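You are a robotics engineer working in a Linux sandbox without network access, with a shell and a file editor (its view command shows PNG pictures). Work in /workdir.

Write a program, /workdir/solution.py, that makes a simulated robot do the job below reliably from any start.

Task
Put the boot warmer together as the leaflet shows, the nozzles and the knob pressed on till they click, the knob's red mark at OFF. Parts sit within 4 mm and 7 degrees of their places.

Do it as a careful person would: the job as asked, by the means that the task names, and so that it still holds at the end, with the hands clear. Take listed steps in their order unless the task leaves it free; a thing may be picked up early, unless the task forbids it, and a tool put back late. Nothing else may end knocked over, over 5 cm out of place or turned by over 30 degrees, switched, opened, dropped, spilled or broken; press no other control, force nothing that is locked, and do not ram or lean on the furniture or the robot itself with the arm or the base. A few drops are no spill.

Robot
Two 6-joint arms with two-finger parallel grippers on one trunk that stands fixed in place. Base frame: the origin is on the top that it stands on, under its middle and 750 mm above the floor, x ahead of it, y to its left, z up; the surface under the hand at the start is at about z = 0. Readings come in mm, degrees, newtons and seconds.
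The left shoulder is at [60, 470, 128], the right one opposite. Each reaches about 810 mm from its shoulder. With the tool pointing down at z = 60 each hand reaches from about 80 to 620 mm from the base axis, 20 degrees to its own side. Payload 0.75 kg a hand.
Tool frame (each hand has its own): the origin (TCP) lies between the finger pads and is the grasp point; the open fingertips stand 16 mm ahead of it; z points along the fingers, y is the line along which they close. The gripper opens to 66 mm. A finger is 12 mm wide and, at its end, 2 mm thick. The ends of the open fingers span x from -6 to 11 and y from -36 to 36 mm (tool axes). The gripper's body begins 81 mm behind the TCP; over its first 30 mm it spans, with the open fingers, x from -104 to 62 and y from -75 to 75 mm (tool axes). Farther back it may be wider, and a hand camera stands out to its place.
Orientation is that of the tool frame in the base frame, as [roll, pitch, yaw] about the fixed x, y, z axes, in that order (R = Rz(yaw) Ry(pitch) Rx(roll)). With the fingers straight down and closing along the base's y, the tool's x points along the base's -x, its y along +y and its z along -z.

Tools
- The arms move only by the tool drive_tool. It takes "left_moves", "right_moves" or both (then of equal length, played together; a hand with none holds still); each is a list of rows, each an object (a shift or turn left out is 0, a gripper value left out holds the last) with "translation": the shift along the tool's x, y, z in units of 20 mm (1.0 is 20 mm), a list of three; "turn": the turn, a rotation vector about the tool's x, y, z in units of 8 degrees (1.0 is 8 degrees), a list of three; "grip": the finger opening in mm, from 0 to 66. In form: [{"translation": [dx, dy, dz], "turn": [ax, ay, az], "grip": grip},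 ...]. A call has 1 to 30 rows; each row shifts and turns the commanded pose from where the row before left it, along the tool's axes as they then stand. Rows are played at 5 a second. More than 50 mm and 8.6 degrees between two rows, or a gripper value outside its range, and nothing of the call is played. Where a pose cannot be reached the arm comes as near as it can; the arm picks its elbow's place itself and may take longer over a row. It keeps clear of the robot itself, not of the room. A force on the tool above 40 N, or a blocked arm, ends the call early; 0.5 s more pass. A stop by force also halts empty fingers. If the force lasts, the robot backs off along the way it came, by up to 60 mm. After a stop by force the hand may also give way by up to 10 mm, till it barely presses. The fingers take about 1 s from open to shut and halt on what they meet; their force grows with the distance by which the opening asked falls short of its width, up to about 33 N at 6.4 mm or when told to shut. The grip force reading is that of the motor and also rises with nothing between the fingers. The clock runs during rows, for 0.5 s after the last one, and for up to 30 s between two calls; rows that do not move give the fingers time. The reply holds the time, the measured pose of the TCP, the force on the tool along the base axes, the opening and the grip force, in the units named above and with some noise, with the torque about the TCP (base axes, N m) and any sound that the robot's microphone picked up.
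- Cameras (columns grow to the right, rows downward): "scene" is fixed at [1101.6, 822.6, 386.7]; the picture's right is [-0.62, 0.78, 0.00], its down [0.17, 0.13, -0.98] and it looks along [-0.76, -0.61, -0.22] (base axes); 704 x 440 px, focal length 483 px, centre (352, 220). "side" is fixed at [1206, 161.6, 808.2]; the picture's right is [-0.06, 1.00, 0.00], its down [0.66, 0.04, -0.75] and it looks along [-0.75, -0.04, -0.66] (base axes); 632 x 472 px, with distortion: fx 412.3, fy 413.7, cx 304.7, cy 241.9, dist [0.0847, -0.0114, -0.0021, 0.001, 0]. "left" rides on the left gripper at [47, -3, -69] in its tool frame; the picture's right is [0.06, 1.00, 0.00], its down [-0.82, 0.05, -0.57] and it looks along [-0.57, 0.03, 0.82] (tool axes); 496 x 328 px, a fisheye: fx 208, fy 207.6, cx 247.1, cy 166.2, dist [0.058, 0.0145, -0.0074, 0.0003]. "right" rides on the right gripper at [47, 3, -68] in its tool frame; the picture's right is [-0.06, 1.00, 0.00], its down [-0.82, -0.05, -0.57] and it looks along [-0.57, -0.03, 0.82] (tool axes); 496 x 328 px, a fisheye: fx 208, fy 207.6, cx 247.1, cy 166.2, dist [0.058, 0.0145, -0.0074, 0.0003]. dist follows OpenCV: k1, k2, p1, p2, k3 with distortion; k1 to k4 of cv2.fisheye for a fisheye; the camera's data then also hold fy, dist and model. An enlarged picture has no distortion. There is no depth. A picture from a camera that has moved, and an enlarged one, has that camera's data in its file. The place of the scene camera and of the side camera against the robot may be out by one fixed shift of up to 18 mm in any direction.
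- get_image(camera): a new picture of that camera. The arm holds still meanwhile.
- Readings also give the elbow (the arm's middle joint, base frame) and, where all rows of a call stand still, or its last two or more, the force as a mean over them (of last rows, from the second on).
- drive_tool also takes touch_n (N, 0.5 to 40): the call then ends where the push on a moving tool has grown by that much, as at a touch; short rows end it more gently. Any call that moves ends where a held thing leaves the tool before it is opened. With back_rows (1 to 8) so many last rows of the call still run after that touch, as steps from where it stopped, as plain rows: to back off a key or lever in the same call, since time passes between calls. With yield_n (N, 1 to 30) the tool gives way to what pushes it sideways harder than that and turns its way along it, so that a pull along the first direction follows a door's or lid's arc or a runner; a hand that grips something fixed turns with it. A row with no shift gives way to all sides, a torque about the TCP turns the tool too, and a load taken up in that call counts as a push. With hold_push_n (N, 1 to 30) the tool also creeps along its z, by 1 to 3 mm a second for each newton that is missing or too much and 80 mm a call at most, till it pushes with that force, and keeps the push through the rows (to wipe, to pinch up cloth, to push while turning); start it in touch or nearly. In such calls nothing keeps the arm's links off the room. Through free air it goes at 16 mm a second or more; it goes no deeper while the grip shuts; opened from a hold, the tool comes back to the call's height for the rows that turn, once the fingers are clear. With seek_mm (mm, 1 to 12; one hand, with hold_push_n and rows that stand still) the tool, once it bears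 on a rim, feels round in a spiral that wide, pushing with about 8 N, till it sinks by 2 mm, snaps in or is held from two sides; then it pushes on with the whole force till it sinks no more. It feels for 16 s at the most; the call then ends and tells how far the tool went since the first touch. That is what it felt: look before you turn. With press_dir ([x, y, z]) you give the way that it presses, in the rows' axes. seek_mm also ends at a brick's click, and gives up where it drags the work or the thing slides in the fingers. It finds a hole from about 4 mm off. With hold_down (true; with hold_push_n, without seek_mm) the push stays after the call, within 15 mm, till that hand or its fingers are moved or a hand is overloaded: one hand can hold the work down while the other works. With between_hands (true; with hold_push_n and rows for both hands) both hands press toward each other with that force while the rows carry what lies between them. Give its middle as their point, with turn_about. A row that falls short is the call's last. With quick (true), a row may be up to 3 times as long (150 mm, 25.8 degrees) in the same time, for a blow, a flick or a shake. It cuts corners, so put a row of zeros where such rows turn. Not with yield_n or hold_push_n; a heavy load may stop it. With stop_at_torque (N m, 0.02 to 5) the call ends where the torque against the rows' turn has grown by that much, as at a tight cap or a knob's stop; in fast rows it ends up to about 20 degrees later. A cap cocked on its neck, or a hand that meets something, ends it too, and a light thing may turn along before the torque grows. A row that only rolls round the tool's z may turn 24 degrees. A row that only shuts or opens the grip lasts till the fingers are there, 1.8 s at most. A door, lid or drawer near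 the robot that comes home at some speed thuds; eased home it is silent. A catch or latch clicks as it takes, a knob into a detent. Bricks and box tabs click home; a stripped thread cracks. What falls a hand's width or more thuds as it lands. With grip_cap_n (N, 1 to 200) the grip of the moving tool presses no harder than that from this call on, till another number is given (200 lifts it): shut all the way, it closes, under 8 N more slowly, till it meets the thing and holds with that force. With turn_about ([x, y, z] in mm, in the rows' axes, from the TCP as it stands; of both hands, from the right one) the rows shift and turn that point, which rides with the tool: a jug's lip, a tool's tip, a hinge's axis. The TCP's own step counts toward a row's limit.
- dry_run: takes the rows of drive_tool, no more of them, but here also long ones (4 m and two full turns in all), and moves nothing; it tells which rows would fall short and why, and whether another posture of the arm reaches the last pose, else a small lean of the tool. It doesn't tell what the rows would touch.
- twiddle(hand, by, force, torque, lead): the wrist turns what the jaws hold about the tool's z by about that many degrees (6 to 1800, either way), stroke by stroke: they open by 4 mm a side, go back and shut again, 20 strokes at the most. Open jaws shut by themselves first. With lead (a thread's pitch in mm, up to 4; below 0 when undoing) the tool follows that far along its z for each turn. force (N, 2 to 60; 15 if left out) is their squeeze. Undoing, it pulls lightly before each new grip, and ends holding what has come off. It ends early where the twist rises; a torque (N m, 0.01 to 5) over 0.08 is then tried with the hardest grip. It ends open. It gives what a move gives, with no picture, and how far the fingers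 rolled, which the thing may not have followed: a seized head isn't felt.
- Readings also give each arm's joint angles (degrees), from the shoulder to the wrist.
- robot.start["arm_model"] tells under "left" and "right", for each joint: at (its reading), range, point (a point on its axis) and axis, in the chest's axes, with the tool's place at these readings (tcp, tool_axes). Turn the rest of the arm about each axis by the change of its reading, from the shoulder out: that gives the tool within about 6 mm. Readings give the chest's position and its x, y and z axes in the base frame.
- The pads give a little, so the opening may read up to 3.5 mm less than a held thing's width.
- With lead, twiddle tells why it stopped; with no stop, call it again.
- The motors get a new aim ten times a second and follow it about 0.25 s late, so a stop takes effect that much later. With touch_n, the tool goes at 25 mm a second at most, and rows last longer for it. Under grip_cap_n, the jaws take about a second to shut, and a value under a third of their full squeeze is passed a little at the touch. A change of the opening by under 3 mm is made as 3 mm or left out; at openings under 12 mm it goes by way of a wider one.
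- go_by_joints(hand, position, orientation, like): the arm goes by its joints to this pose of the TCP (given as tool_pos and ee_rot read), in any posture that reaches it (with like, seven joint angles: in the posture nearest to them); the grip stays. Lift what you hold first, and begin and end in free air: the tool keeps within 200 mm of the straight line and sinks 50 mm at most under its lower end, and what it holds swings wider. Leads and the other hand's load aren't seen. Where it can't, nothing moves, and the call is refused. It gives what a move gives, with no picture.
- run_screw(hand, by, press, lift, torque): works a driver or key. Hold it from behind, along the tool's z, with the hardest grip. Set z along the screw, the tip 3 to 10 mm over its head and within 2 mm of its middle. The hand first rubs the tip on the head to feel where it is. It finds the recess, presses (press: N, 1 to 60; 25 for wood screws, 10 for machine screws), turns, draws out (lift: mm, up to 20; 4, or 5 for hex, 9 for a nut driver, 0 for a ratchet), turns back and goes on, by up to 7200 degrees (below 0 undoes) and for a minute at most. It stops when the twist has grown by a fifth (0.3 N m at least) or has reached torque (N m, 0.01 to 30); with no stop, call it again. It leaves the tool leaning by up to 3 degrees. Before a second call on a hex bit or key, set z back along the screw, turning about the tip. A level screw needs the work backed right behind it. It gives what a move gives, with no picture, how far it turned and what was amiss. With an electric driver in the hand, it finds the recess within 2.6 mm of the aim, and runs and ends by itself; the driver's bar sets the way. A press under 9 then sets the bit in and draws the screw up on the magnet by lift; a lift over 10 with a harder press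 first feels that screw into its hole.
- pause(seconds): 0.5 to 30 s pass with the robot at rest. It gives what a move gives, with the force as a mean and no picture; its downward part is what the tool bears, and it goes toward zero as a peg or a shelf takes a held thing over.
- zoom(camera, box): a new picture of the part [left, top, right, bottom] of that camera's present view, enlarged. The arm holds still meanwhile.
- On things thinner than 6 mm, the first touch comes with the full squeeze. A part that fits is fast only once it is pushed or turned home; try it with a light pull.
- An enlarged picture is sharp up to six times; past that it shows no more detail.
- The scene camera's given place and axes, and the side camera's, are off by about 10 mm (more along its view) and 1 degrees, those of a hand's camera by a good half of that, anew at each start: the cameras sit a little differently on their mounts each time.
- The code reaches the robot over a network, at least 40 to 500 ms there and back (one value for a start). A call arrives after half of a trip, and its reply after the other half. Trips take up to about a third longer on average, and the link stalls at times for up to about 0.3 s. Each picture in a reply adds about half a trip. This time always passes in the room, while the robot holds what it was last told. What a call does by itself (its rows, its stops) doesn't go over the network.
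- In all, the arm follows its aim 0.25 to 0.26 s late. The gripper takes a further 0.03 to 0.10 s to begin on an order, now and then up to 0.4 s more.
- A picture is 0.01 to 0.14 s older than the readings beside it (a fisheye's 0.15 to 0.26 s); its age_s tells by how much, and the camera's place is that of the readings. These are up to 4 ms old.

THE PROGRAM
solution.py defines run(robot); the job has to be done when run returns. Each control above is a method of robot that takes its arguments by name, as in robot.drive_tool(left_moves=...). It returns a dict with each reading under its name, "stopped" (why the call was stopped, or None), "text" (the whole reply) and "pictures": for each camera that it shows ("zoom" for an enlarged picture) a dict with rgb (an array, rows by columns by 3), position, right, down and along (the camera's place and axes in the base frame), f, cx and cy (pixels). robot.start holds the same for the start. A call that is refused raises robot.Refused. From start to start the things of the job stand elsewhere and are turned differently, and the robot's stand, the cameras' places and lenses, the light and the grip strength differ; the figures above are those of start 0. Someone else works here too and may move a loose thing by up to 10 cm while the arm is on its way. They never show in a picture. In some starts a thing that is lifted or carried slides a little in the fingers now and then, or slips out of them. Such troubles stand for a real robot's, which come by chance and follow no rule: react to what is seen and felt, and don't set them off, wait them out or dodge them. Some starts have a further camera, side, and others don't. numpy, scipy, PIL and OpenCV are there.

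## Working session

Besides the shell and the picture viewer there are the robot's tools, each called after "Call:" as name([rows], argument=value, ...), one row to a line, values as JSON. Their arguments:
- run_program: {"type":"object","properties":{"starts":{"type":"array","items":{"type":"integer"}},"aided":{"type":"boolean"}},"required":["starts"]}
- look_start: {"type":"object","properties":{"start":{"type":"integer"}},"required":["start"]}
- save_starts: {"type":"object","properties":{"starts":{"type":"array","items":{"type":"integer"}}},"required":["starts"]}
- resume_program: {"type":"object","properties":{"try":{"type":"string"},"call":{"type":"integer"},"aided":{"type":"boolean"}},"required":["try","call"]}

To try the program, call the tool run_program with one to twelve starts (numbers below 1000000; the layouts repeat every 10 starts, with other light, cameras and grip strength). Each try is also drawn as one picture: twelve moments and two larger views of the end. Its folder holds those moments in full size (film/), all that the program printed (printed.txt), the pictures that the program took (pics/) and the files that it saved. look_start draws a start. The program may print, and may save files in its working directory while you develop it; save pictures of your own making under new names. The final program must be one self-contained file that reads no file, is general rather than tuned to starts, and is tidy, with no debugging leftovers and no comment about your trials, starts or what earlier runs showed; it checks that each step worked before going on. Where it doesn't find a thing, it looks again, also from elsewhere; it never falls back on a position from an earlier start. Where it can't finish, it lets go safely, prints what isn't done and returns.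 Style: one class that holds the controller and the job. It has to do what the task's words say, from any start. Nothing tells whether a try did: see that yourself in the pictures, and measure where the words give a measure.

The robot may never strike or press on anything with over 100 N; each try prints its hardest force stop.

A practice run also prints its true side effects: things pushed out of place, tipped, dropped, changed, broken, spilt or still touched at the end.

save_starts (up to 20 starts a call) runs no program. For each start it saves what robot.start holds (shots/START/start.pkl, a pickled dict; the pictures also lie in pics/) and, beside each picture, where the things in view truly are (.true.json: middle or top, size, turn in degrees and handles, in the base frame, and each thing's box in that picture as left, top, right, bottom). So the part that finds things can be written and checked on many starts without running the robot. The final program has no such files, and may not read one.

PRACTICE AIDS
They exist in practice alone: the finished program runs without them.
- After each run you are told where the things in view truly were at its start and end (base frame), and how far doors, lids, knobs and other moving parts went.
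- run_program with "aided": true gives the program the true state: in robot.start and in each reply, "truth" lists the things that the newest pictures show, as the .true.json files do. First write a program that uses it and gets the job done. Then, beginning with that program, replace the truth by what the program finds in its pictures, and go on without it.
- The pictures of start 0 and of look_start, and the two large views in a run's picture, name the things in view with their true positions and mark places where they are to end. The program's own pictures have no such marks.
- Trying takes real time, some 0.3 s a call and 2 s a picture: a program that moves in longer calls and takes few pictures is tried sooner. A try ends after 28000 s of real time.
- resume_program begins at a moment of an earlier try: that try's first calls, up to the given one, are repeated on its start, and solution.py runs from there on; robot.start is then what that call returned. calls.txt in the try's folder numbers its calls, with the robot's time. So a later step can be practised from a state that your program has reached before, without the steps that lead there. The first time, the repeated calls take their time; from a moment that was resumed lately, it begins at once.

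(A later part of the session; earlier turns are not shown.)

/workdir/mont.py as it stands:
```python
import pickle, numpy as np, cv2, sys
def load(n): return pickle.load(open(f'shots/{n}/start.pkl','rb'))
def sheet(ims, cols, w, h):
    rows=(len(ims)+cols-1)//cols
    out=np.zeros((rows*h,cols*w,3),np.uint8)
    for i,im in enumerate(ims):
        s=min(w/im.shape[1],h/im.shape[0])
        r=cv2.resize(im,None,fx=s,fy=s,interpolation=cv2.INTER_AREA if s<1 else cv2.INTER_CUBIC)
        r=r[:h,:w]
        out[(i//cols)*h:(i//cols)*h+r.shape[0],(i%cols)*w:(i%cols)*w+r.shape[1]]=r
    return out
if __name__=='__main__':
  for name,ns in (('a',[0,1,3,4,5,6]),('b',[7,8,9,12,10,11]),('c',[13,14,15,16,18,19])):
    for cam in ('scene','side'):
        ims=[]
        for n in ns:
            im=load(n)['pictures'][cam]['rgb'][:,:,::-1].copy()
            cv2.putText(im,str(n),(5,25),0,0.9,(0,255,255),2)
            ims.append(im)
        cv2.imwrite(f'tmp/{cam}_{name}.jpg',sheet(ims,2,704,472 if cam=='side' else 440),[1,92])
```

```bash
cd /workdir && ls -la && cat lib0.py && cat e4.py
```

```text
total 124
drwxr-xr-x  8 agent agent 4096 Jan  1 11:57 .
drwxr-xr-x 22 root  root  4096 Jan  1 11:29 ..
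-rw-r--r--  1 agent agent 2560 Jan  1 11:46 ba.py
-rw-r--r--  1 agent agent  191 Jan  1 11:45 dev.py
-rw-r--r--  1 agent agent 1108 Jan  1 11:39 e1.py
-rw-r--r--  1 agent agent 1800 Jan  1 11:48 e2.py
-rw-r--r--  1 agent agent  939 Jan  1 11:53 e3.py
-rw-r--r--  1 agent agent 2699 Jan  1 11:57 e4.py
-rw-r--r--  1 agent agent 6498 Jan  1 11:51 fit0.py
-rw-r--r--  1 agent agent 2219 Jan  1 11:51 grip0.py
-rw-r--r--  1 agent agent 2669 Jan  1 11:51 grip1.py
-rw-r--r--  1 agent agent 1107 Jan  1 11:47 kin0.py
-rw-r--r--  1 agent agent 4439 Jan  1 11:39 lib0.py
-rw-r--r--  1 agent agent  414 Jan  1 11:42 logsheet.py
-rw-r--r--  1 agent agent  932 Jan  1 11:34 mont.py
-rw-r--r--  1 agent agent 2366 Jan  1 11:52 parts0.py
drwxr-xr-x  2 agent agent 4096 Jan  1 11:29 pics
drwxr-xr-x  8 agent agent 4096 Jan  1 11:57 runs
-rw-r--r--  1 agent agent  326 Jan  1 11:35 sheet.py
drwxr-xr-x 20 agent agent 4096 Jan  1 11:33 shots
-rw-r--r--  1 agent agent  756 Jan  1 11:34 show.py
-rw-r--r--  1 agent agent 7138 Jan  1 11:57 solution.py
drwxr-xr-x  2 agent agent 4096 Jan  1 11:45 src
drwxr-xr-x  3 agent agent 4096 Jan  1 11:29 start0
-rw-r--r--  1 agent agent 1126 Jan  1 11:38 t1.py
-rw-r--r--  1 agent agent  800 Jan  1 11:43 t2.py
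drwxr-xr-x  2 agent agent 4096 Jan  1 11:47 tmp
import numpy as np, cv2, pickle
from scipy.spatial.transform import Rotation as Rot
np.set_printoptions(precision=2,suppress=True,linewidth=170)
SH={'left':np.array([60.,470,128]),'right':np.array([60.,-470,128])}
SG={'left':np.array([-1,1,1,-1,1,-1.]),'right':np.ones(6)}
LO=np.radians([-175,-104,2,-175,-105,-175]);HI=np.radians([175,70,178,175,126,175])
def rz(a): c,s=np.cos(a),np.sin(a); return np.array([[c,-s,0],[s,c,0],[0,0,1]])
def ry(a): c,s=np.cos(a),np.sin(a); return np.array([[c,0,s],[0,1,0],[-s,0,c]])
def rx(a): c,s=np.cos(a),np.sin(a); return np.array([[1,0,0],[0,c,-s],[0,s,c]])
def T(R,p): M=np.eye(4);M[:3,:3]=R;M[:3,3]=p;return M
def fk(h,q):
    A=rz(q[0]);e=SH[h]+A@ry(q[1])@[59.5,0,300];B=A@ry(q[1]+q[2]);w=e+B@[0,0,300.]
    R=B@rz(q[3])@ry(q[4])@rz(q[5]);return T(R,w+R[:,2]*199.8)
def ik(h,M):
    w=M[:3,3]-199.8*M[:3,2]-SH[h];q1=np.arctan2(w[1],w[0]);r=np.hypot(w[0],w[1]);d=np.linalg.norm(w)
    L1=np.hypot(59.5,300);a0=np.arctan2(59.5,300);c=(d*d-L1*L1-9e4)/(2*L1*300)
    if abs(c)>1: return []
    b=np.arccos(c);q2=np.arctan2(r,w[2])-np.arctan2(300*np.sin(b),L1+300*np.cos(b))-a0;q3=b+a0
    W=(rz(q1)@ry(q2+q3)).T@M[:3,:3];q5=np.arccos(np.clip(W[2,2],-1,1));q4=np.arctan2(W[1,2],W[0,2]);q6=np.arctan2(W[2,1],-W[2,0])
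    wr=lambda a:(a+np.pi)%(2*np.pi)-np.pi
    S=[np.array([q1,q2,q3,q4,q5,q6]),np.array([q1,q2,q3,wr(q4+np.pi),-q5,wr(q6+np.pi)])]
    return [q for q in S if (q>=LO).all() and (q<=HI).all()]
def pose(r,h): return T(Rot.from_euler('xyz',r[h+'_ee_rot'],degrees=True).as_matrix(),r[h+'_tool_pos'])
def joints(r,h): return np.radians(np.delete(r[h+'_joint angles'],2))*SG[h]
def toolR(head,tilt,roll=0):
    return rz(np.radians(head))@ry(np.radians(180-tilt))@rz(np.radians(roll))
def rv(R): return Rot.from_matrix(R).as_rotvec()
def diff(A,B): return np.r_[B[:3,3]-A[:3,3],np.degrees(rv(B[:3,:3]@A[:3,:3].T))]
class Dev:
    def __init__(s,robot):
        s.rb=robot;s.r=robot.start;s.cmd={h:pose(s.r,h) for h in SH};s.log=[];s.n=0
    def rows(s,h,Ms,grip=None,**kw):
        rows=[];A=s.cmd[h]
        for M in Ms:
            D=np.linalg.inv(A)@M;row={'translation':list(D[:3,3]/20),'turn':list(np.degrees(rv(D[:3,:3]))/8)}
            if grip is not None: row['grip']=grip
            rows.append(row);A=M
        for i in range(0,len(rows),30):
            s.r=s.rb.drive_tool(**{h+'_moves':rows[i:i+30]},**kw)
            if s.r['stopped']: print('STOP',s.r['stopped']);s.cmd[h]=pose(s.r,h);return s.r
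        s.cmd[h]=A;return s.r
    def line(s,h,M,step=30,grip=None,hold=0,**kw):
        A=s.cmd[h];w=rv(A[:3,:3].T@M[:3,:3]);n=max(1,int(np.ceil(max(np.linalg.norm(M[:3,3]-A[:3,3])/step,np.degrees(np.linalg.norm(w))/7))))
        return s.rows(h,[T(A[:3,:3]@Rot.from_rotvec(w*k/n).as_matrix(),A[:3,3]+(M[:3,3]-A[:3,3])*k/n) for k in range(1,n+1)]+[M]*hold,grip,**kw)
    def jmove(s,h,M,grip=None):
        q0=joints(s.r,h);q0=min(ik(h,s.cmd[h]),key=lambda q:abs(q-q0).sum());S=ik(h,M)
        if not S: print('no ik');return None
        q1=min(S,key=lambda q:abs(q-q0).sum());n=1
        while True:
            Ms=[fk(h,q0+(q1-q0)*k/n) for k in range(n+1)];d=np.array([diff(a,b) for a,b in zip(Ms,Ms[1:])])
            if np.linalg.norm(d[:,:3],axis=1).max()<35 and np.linalg.norm(d[:,3:],axis=1).max()<8: break
            n+=1
        return s.rows(h,Ms[1:]+[Ms[-1]],grip)
    def grip(s,h,g,**kw): return s.rows(h,[s.cmd[h]]*1,g,**kw)
    def pic(s,cam,box=None,tag=''):
        r=s.rb.zoom(camera=cam,box=[int(b) for b in box]) if box is not None else s.rb.get_image(camera=cam)
        p=dict(next(iter(r['pictures'].values())));p.update(cam=cam,tag=tag,r={k:v for k,v in s.r.items() if k not in('pictures','arm_model')},cmd=dict(s.cmd),truth=r.get('truth'),box=box)
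        s.log.append(p);return p
    def zoom_at(s,cam,P,rad,tag=''):
        p=s.rb.start['pictures'][cam];d=np.array(P)-p['position'];z=d@p['along'];u=p['cx']+p['f']*(d@p['right'])/z;v=p['cy']+p['f']*(d@p['down'])/z;k=p['f']*rad/z;H,W=p['rgb'].shape[:2]
        return s.pic(cam,[max(0,u-k),max(0,v-k),min(W,u+k),min(H,v+k)],tag)
    def save(s): pickle.dump(s.log,open('log.pkl','wb'))
    def show(s,h,t=''):
        print(t,h,'err',diff(s.cmd[h],pose(s.r,h)),'q',np.degrees(joints(s.r,h)),'F',s.r[h+'_wrist_force'],'op',s.r[h+'_opening'],s.r[h+'_grasp_force'])
def look_pose(P,R,d,ang=18):
    a=np.radians(ang);return T(R,np.array(P)-R@(np.array([47,0,-68])+d*np.array([-np.sin(a),0,np.cos(a)])))
OFF={'right':np.radians([1.27,-0.11,0.06,-2.47,-1.23,-2.93]),'left':np.radians([0.3,-0.05,-0.33,-0.26,0.55,-2.9])}
def run(robot):
    d=Dev(robot);rec=[]
    def note(h,t,full=False):
        qc=min(ik(h,d.cmd[h]),key=lambda q:abs(q-joints(d.r,h)).sum());qr=min(ik(h,pose(d.r,h)),key=lambda q:abs(q-qc).sum())
        rec.append((h,t,qc,qr,d.r[h+'_wrist_force'],d.r[h+'_ft_torque']))
        if full: print(t,'t',d.r['t'],'at',pose(d.r,h)[:3,3],'err',diff(d.cmd[h],pose(d.r,h)),'dq',np.degrees(qc-qr),'F',d.r[h+'_wrist_force'],d.r[h+'_ft_torque'],d.r['stopped'],[l for l in d.r['text'].split('\n') if not l.startswith(('left','right','chest','t:'))])
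    def gbj(h,M):
        d.r=robot.go_by_joints(hand=h,position=list(M[:3,3]),orientation=list(Rot.from_matrix(M[:3,:3]).as_euler('xyz',degrees=True)));d.cmd[h]=M;note(h,'gbj',True)
    def true(h,M): 
        q=min(ik(h,M),key=lambda q:abs(q-joints(d.r,h)).sum());return fk(h,q-OFF[h])
    gbj('left',T(toolR(10,0),[400,560,330]))
    gbj('right',T(toolR(55,0),[340,-90,270]))
    gbj('right',T(toolR(55,0),[340,-90,272]))
    rng=np.random.default_rng(0)
    for h,c,hd in (('right',[380,-100,270],50),('left',[450,300,290],-25)):
        for k in range(14):
            M=T(toolR(hd+rng.uniform(-25,25),rng.uniform(10,50),rng.uniform(-60,60)),c+rng.uniform(-40,40,3))
            if d.jmove(h,M) is not None:
                d.rows(h,[M]*4);note(h,'free')
        if h=='right': d.jmove(h,T(toolR(10,0),[400,-400,330]))
    h='left';B=T(rz(np.radians(45)),[442,53,9]);P=(B@[50,-20,48+16,1])[:3]
    d.jmove(h,true(h,T(toolR(-45,0),P+[0,0,120])),grip=0);d.line(h,true(h,T(toolR(-45,0),P+[0,0,25])),hold=1);note(h,'above',True)
    r=d.line(h,true(h,T(toolR(-45,0),P+[0,0,-25])),step=5,touch_n=4);note(h,'touch',True)
    d.rows(h,[d.cmd[h]]*3);note(h,'still',True)
    for f in (8,20):
        d.rows(h,[d.cmd[h]]*15,hold_push_n=f);note(h,f'push{f}',True)
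        d.rows(h,[d.cmd[h]]*3);note(h,'still',True)
    for k in range(6):
        M=d.cmd[h].copy();M[2,3]+=10;d.line(h,M,hold=2);note(h,'up10',True)
    gbj(h,true(h,T(toolR(-45,0),P+[0,0,40])))
    for k in range(9):
        M=d.cmd[h].copy();M[2,3]-=12;d.line(h,M,hold=3);note(h,'down12',True)
        if d.r['stopped']: break
    M=pose(d.r,h);M[2,3]+=80;d.line(h,M,hold=2)
    P=(B@[0,95,30+16,1])[:3];gbj(h,true(h,T(toolR(-45,0),P+[0,0,100])));d.line(h,true(h,T(toolR(-45,0),P)),hold=2);note(h,'behind',True)
    for k in range(6):
        M=d.cmd[h].copy();M[:3,3]+=[5,-5,0];d.line(h,M,hold=3);note(h,'side7',True);print([t['centre'] for t in d.r['truth'] if 'base' in t['name'] or 'board' in t['name']])
        if d.r['stopped']: break
    pickle.dump(rec,open('rec.pkl','wb'))
```

```bash
cd /workdir && cat src/a_geom.py && cat dev.py && cat fit0.py && cat show.py
```

```text
from types import SimpleNamespace as Record

import cv2
import numpy as np
from scipy.spatial import ConvexHull
from scipy.spatial.transform import Rotation

DEG = np.pi / 180
UP = np.array([0.0, 0.0, 1.0])


# ---------------------------------------------------------------- poses

def unit(v):
    return v / np.maximum(np.linalg.norm(v, axis=-1, keepdims=True), 1e-12)


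def wrap(angle):
    return (angle + np.pi) % (2 * np.pi) - np.pi


def turn(vector):
    return Rotation.from_rotvec(vector).as_matrix()


def turn_of(matrix):
    return Rotation.from_matrix(matrix).as_rotvec()


def about(axis, angle):
    """Rotation(s) about coordinate axis 0, 1 or 2."""
    c, s = np.cos(angle), np.sin(angle)
    i, j = (axis + 1) % 3, (axis + 2) % 3
    m = np.zeros(np.shape(angle) + (3, 3))
    m[..., axis, axis] = 1
    m[..., i, i], m[..., j, j], m[..., j, i], m[..., i, j] = c, c, s, -s
    return m


def pose(rotation=np.eye(3), position=(0, 0, 0)):
    shape = np.broadcast_shapes(np.shape(rotation)[:-2], np.shape(position)[:-1])
    m = np.zeros(shape + (4, 4))
    m[..., :3, :3], m[..., :3, 3], m[..., 3, 3] = rotation, position, 1
    return m


def shift(vector):
    return pose(position=vector)


def inverse(m):
    return np.linalg.inv(m)


def carry(m, points):
    """Points (n, 3) moved by one pose or by a stack of poses."""
    return np.asarray(points) @ np.swapaxes(m[..., :3, :3], -1, -2) + m[..., None, :3, 3]


def twist(step, pivot):
    """The rigid motion(s) that turn by step[3:] about the pivot and shift it by step[:3]."""
    rotation = turn(step[..., 3:])
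    return pose(rotation, pivot + step[..., :3] - rotation @ pivot)


def gap(a, b):
    """The shift and turn, in base axes, that lead from pose a to pose b."""
    return np.r_[b[:3, 3] - a[:3, 3], turn_of(b[:3, :3] @ a[:3, :3].T)]


def swing(a, b):
    """The smallest rotation that takes direction a to direction b."""
    normal = np.cross(a, b)
    size = np.linalg.norm(normal)
    if size < 1e-9:
        normal = np.cross(a, np.eye(3)[np.argmin(abs(np.asarray(a)))])
    return turn(unit(normal) * np.arctan2(size, np.dot(a, b)))


# ---------------------------------------------------------------- shapes

def hull(points):
    """A convex solid: its face planes and a ball around it."""
    points = np.asarray(points, float)
    middle = (points.min(0) + points.max(0)) / 2
    planes = ConvexHull(points).equations
    _, keep = np.unique(planes[:, :3].round(2) + 0.0, axis=0, return_index=True)
    return Record(planes=planes[keep], middle=middle, reach=np.linalg.norm(points - middle, axis=1).max())


def corners(xs, ys, zs):
    return np.array([(x, y, z) for x in xs for y in ys for z in zs], float)


def rings(profile, count=16, at=(0, 0, 0)):
    """Points on the circles (radius, height) of a profile."""
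    a = np.arange(count) * 2 * np.pi / count
    return np.vstack([np.c_[r * np.cos(a), r * np.sin(a), np.full(count, z)] for r, z in profile]) + at


def placed(solid, m):
    normals = solid.planes[:, :3] @ m[:3, :3].T
    return Record(planes=np.c_[normals, solid.planes[:, 3] - normals @ m[:3, 3]],
                  middle=m[:3, :3] @ solid.middle + m[:3, 3], reach=solid.reach)


def shape(lathes=(), lines=(), solids=(), **more):
    """A model: turned surfaces (pose, profile), straight edges and convex solids."""
    return Record(lathes=[(m, np.array(p, float)) for m, p in lathes],
                  lines=np.array(lines, float).reshape(-1, 2, 3), solids=list(solids), **more)


def clearance(solids, points, limit=60.0):
    """The distance of each point from the nearest solid (below 0 inside), at most the limit."""
    flat = points.reshape(-1, 3)
    out = np.full(len(flat), limit)
    for solid in solids:
        near = np.flatnonzero(((flat - solid.middle) ** 2).sum(1) < (solid.reach + limit) ** 2)
        if len(near):
            out[near] = np.minimum(out[near], (flat[near] @ solid.planes[:, :3].T + solid.planes[:, 3]).max(1))
    return out.reshape(points.shape[:-1])


def hidden(solids, points, eye, margin=-0.4):
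    """Which of the points a solid, grown by the margin, hides from the eye."""
    out = np.zeros(len(points), bool)
    ray = eye - points
    length2 = (ray ** 2).sum(1)
    for solid in solids:
        to = solid.middle - points
        along = np.clip((to * ray).sum(1) / length2, 0, 1)
        near = np.flatnonzero(~out & (((to - along[:, None] * ray) ** 2).sum(1) < (solid.reach + abs(margin)) ** 2))
        if len(near):
            start = points[near] @ solid.planes[:, :3].T + solid.planes[:, 3] - margin
            rate = ray[near] @ solid.planes[:, :3].T
            rate[rate == 0] = 1e-9
            cut = -start / rate
            out[near] = np.where(rate < 0, cut, 0).max(1).clip(0) < np.where(rate > 0, cut, 1).min(1).clip(None, 1)
    return out


def outline(model, eye, step):
    """Points, tangents and outward directions of the model's edges as seen from the eye.

    The outward direction is zero on creases, where the body lies on both sides."""
    found = []

    def add_line(a, b, outward):
        count = max(1, int(np.linalg.norm(b - a) / step))
        points = a + (np.arange(count)[:, None] + 0.5) / count * (b - a)
        return np.hstack([points, np.tile(np.r_[unit(b - a), outward], (count, 1))])

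    for a, b in model.lines:
        found.append(add_line(a, b, np.zeros(3)))
    for m, profile in model.lathes:
        ex, ey, ez = m[:3, :3].T @ (eye - m[:3, 3])
        away, heading = max(np.hypot(ex, ey), 1e-6), np.arctan2(ey, ex)
        sides = np.diff(profile, axis=0)
        level = sides[:, 1] * profile[:-1, 0] + sides[:, 0] * (ez - profile[:-1, 1])
        parts = []
        for (r, z), (dr, dz), bound in zip(profile, sides, level):
            if dz > 1.5 and abs(bound) < dz * away:
                for a in heading + np.array([-1, 1]) * np.arccos(bound / (dz * away)):
                    out = np.array([np.cos(a), np.sin(a), 0])
                    parts.append(add_line(r * out + z * UP, (r + dr) * out + (z + dz) * UP, unit(dz * out - dr * UP)))
        for k, (r, z) in enumerate(profile[1:-1]):
            count = max(8, int(2 * np.pi * r / step))
            a = heading + (np.arange(count) + 0.5) * 2 * np.pi / count
            out = np.c_[np.cos(a), np.sin(a), np.zeros(count)]
            facing = sides[k:k + 2, 1:] * away * np.cos(a - heading) > level[k:k + 2, None]
            rim = facing[0] != facing[1]
            before, after = unit(sides[k:k + 2])
            keep = rim | (facing[0] & (before @ after < 0.6))
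            normal = (before + after)[1] * out - (before + after)[0] * UP
            outer = rim & (min(before[1], after[1]) > -0.01)
            parts.append(np.hstack([r * out + z * UP, np.cross(UP, out), unit(normal) * outer[:, None]])[keep])
        for part in parts:
            part = (part.reshape(-1, 3) @ m[:3, :3].T).reshape(-1, 9)
            part[:, :3] += m[:3, 3]
            found.append(part)
    found = np.vstack(found) if found else np.zeros((0, 9))
    return found[:, :3], found[:, 3:6], found[:, 6:]
import sys,pickle,time,json,glob
sys.path.insert(0,'/workdir')
exec(open('/workdir/src/a_geom.py').read())
np.set_printoptions(precision=2,suppress=True,linewidth=170)
from mont import sheet
from dev import *
def make_view(p):
    rgb=p['rgb'].astype(np.float32)
    l=np.sqrt(rgb+40)/6
    grey=cv2.GaussianBlur(l.mean(2),(0,0),0.7)
    ch=cv2.GaussianBlur(np.dstack([l[...,0]-l[...,1],l[...,2]-l[...,1]]),(0,0),1.0)*1.3
    v=Record(rgb=p['rgb'],feat=np.dstack([grey,ch]).astype(np.float32),pose=pose(np.array([p['right'],p['down'],p['along']]).T,p['position']),f=p['f'],c=np.array([p['cx'],p['cy']])-0.5,maps={})
    u,_,w=np.linalg.svd(v.pose[:3,:3]);v.pose[:3,:3]=u@w;v.read=v.pose.copy()
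    return v
def project(v,X):
    Y=(X-v.pose[:3,3])@v.pose[:3,:3]
    return v.c+v.f*Y[...,:2]/np.maximum(Y[...,2:],1e-3)
def emap(v,blur):
    if blur not in v.maps:
        k=max(1,int(blur/2));F=cv2.GaussianBlur(v.feat,(0,0),min(2.0,blur*0.3)) if blur>2 else v.feat
        s=max(1,min(2.0,blur*0.3)+0.3)
        gx=cv2.Sobel(F,cv2.CV_32F,1,0)*s/8;gy=cv2.Sobel(F,cv2.CV_32F,0,1)*s/8
        xx,xy,yy=(gx*gx).sum(2),(gx*gy).sum(2),(gy*gy).sum(2);out=[]
        for a in np.arange(12)*np.pi/12:
            c,s=np.cos(a),np.sin(a);al=np.sqrt(np.maximum(c*c*xx+2*c*s*xy+s*s*yy,0));ac=np.sqrt(np.maximum(xx+yy-al*al,0))
            r=np.maximum(al-1.5*ac,0);r=(r*r/(r*r+0.03**2)).astype('f4')
            r=cv2.GaussianBlur(cv2.dilate(r,np.ones((2*k-1,2*k-1),np.uint8)),(0,0),blur*0.5)
            out.append(r-0.5*cv2.blur(r,(int(blur*8)|1,)*2))
        v.maps[blur]=np.stack(out)
    return v.maps[blur]
def edges(v,things,occ,px=6):
    eye=v.pose[:3,3];P=[];solids=[placed(s,M) for m,M in things for s in m.solids]
    for m,M in things:
        e=carry(inverse(M),[eye])[0];p,t,o=outline(m,e,px*np.linalg.norm(e)/v.f)
        P.append(np.hstack([carry(M,p),t@M[:3,:3].T,o@M[:3,:3].T]))
    P=np.vstack(P);u=project(v,P[:,:3]);H,W=v.rgb.shape[:2]
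    ok=(u[:,0]>2)&(u[:,1]>2)&(u[:,0]<W-3)&(u[:,1]<H-3)&((P[:,:3]-eye)@v.pose[:3,2]>10);P=P[ok];u=u[ok]
    ok=~hidden(solids,P[:,:3],eye)&~hidden(occ,P[:,:3],eye,1.0);P=P[ok];u=u[ok]
    t=unit(project(v,P[:,:3]+0.1*P[:,3:6])-u);n=np.c_[-t[:,1],t[:,0]]
    return P[:,:3],u,n
def coarse(v,things,occ,pivot,sig,blurs=(10,5,2.5),N=3000):
    X,u,n=edges(v,things,occ,12);rng=np.random.default_rng(0);H,W=v.rgb.shape[:2]
    b=np.round(np.arctan2(n[:,1],n[:,0])/(np.pi/12)).astype(int)%12
    J=np.stack([(project(v,carry(twist(np.eye(6)[k]*1e-4*sig[k],pivot),X))-u)/1e-4 for k in range(6)],-1).reshape(-1,6)
    w,V=np.linalg.eigh(J.T@J/len(X));S=rng.normal(size=(N,6))
    for blur in blurs:
        E=emap(v,blur)
        for it in range(3):
            U=np.round(project(v,carry(twist(S*sig,pivot),X))).astype(int);ok=(U[...,0]>=0)&(U[...,0]<W)&(U[...,1]>=0)&(U[...,1]<H)
            sc=(E[b,U[...,1].clip(0,H-1),U[...,0].clip(0,W-1)]*ok).mean(1)-0.002*(S*S).sum(1)
            top=S[np.argsort(-sc)[:25]];best=top[0]
            S=np.repeat(top,40,0)+(rng.normal(size=(1000,6))*np.minimum(0.5,0.6*blur/np.sqrt(w.clip(1e-9))/(1+it*0.5)))@V.T;S[::40]=top
    return twist(best*sig,pivot),sc.max()
def profiles(v,u,n,L):
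    d=np.arange(-L-1,L+1.01,0.5);t=np.c_[n[:,1],-n[:,0]]
    S=sum(cv2.remap(v.feat,*np.moveaxis((u[:,None]+d[None,:,None]*n[:,None]+k*t[:,None]).astype('f4'),-1,0),cv2.INTER_LINEAR,borderMode=cv2.BORDER_REPLICATE) for k in (-1.5,0,1.5))/3
    g=np.linalg.norm(S[:,2:]-S[:,:-2],axis=2);d=d[1:-1]
    pk=(g[:,1:-1]>=g[:,:-2])&(g[:,1:-1]>g[:,2:]);off=0.25*(g[:,:-2]-g[:,2:])/np.minimum(g[:,:-2]-2*g[:,1:-1]+g[:,2:],-1e-9)
    g=g[:,1:-1];return d[1:-1]+off*pk,pk*g*g/(g*g+0.03**2)
def fine(v,things,occ,pivot,sig,sigmas=(3,1.5,0.8)):
    D=np.eye(4)
    for s in sigmas:
        X,u,n=edges(v,[(m,D@M) for m,M in things],occ)
        d,w=profiles(v,u,n,int(3*s+2))
        J=np.stack([((project(v,carry(twist(np.eye(6)[k]*1e-4,pivot),X))-u)*n).sum(1)/1e-4 for k in range(6)],-1)
        x=np.zeros(6)
        for it in range(8):
            r=d-(J@x)[:,None];p=w*np.exp(-0.5*(r/s)**2);tot=p.sum(1);m=(p*d).sum(1)/(tot+1e-9);c=tot/(tot+0.15)
            A=J.T@(J*c[:,None])/s**2/4+np.diag(1/sig**2);x=np.linalg.solve(A,J.T@(c*m)/s**2/4)
        D=twist(x,pivot)@D
    return D,Record(score=tot.clip(0,1).mean(),u=u,n=n,m=m,c=c,X=X,A=A,res=m-J@x)
def draw(v,things,occ=(),s=2):
    im=cv2.resize(v.rgb[:,:,::-1],None,fx=s,fy=s,interpolation=cv2.INTER_CUBIC);X,u,n=edges(v,things,occ,4)
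    for a in (u+0.5)*s-0.5: cv2.circle(im,(int(round(a[0]*8)),int(round(a[1]*8))),6,(255,0,255),-1,cv2.LINE_AA,3)
    return im
G=dict(L=130,W=70,z0=3,z1=45,fil=9,sp1=32,sp2=96,sy=30,ro=22.5,ri=19.5,rb=16.5,ch=3,sz=73,shy=-36,shr=3,shz=60,ledx=-88,ledy=-38,ledr=4,ledz=46,bx=0,by=30,pegx=180,pegx2=250,pegy=33,pegr=11.5)
G.update(z1=48,fil=10,sy=28,ro=22.7,ri=18,rb=16.7,ch=4,shy=-38,shz=61.5,ledx=-85,ledy=-42,ledz=49.3)
def base_model(G):
    g=Record(**G);la=[];so=[];f=g.fil
    C=corners((-g.L+f,g.L-f),(-g.W+f,g.W-f),(g.z0+f,g.z1-f))
    for i in range(8):
        for j in range(i):
            if (C[i]!=C[j]).sum()==1: la.append((pose(swing(UP,unit(C[i]-C[j])),C[j]),[(f,0),(f,np.linalg.norm(C[i]-C[j]))]))
    ball=unit(np.array([c for c in corners(*[(-1,-.5,0,.5,1)]*3) if abs(c).max()==1]))*f
    so.append(hull((C[:,None]+ball).reshape(-1,3)))
    for x in (-g.sp2,-g.sp1,g.sp1,g.sp2):
        la.append((shift((x,g.sy,0)),[(g.ro,g.z1),(g.ro,g.sz),(g.ri,g.sz),(g.ri-0.5,g.sz-3)]));so.append(hull(rings([(g.ro,g.z1),(g.ro,g.sz-g.ch)],at=(x,g.sy,0))))
    la.append((shift((0,g.shy,0)),[(g.shr,g.z1),(g.shr,g.shz),(0,g.shz)]))
    la.append((shift((g.ledx,g.ledy,0)),[(g.ledr,g.z1),(g.ledr,g.ledz),(0,g.ledz)]))
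    return shape(la,[],so)
def board_model(G):
    g=Record(**G);c=np.array([(-300,-110,0),(300,-110,0),(300,110,0),(-300,110,0)],float)+(g.bx,g.by,0)
    lines=[(c[i]-z*UP,c[(i+1)%4]-z*UP) for i in range(4) for z in (0,9)]
    return shape([],lines,[hull(np.vstack([c,c-9*UP]))])
B=pose(about(2,45*DEG),[442,53,9])
if __name__=='__main__':
    L=pickle.load(open('runs/004_start8/log.pkl','rb'));V=[make_view(p) for p in L];th=[(base_model(G),B),(board_model(G),B)];ims=[]
    for i,v in enumerate(V):
        t=time.time();eye=v.pose[:3,3].copy()
        D,sc=coarse(v,th,[],eye,np.r_[10,10,10,[3*DEG if i>1 else 1*DEG]*3]);v.pose=inverse(D)@v.pose
        D,r=fine(v,th,[],eye,np.r_[20,20,20,[5*DEG]*3]);v.pose=inverse(D)@v.pose
        e=gap(v.read,v.pose);print(i,round(v.f),round(sc,2),round(r.score,2),e[:3],e[3:]/DEG,round(time.time()-t,1));ims.append(draw(v,th,s=1.5))
    pickle.dump([v.pose for v in V],open('tmp/poses.pkl','wb'))
    cv2.imwrite('tmp/a.jpg',sheet([ims[i] for i in (1,2,9,19)],2,744,744))
import pickle, json, glob, numpy as np, cv2
for n in range(20):
    try: s=pickle.load(open(f'shots/{n}/start.pkl','rb'))
    except: continue
    th={}
    for f in sorted(glob.glob(f'shots/{n}/pics/*.true.json')):
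        for t in json.load(open(f))['things']:
            th[(t['name'],tuple(t.get('centre',[0])))]=t
    print('== start',n,list(s['pictures']), 'L',s['left_tool_pos'],'R',s['right_tool_pos'], 'scene', s['pictures']['scene']['position'], s['pictures']['scene']['f'],s['pictures']['scene']['rgb'].shape, s['pictures'].get('side',{}).get('position'), s['chest position'])
    if n<10 or n==12:
      for k,t in sorted(th.items()):
        print('   ',t['name'],t.get('centre'),t.get('size'),t.get('yaw'),t.get('tilt'),t.get('foot_top_z'))
```

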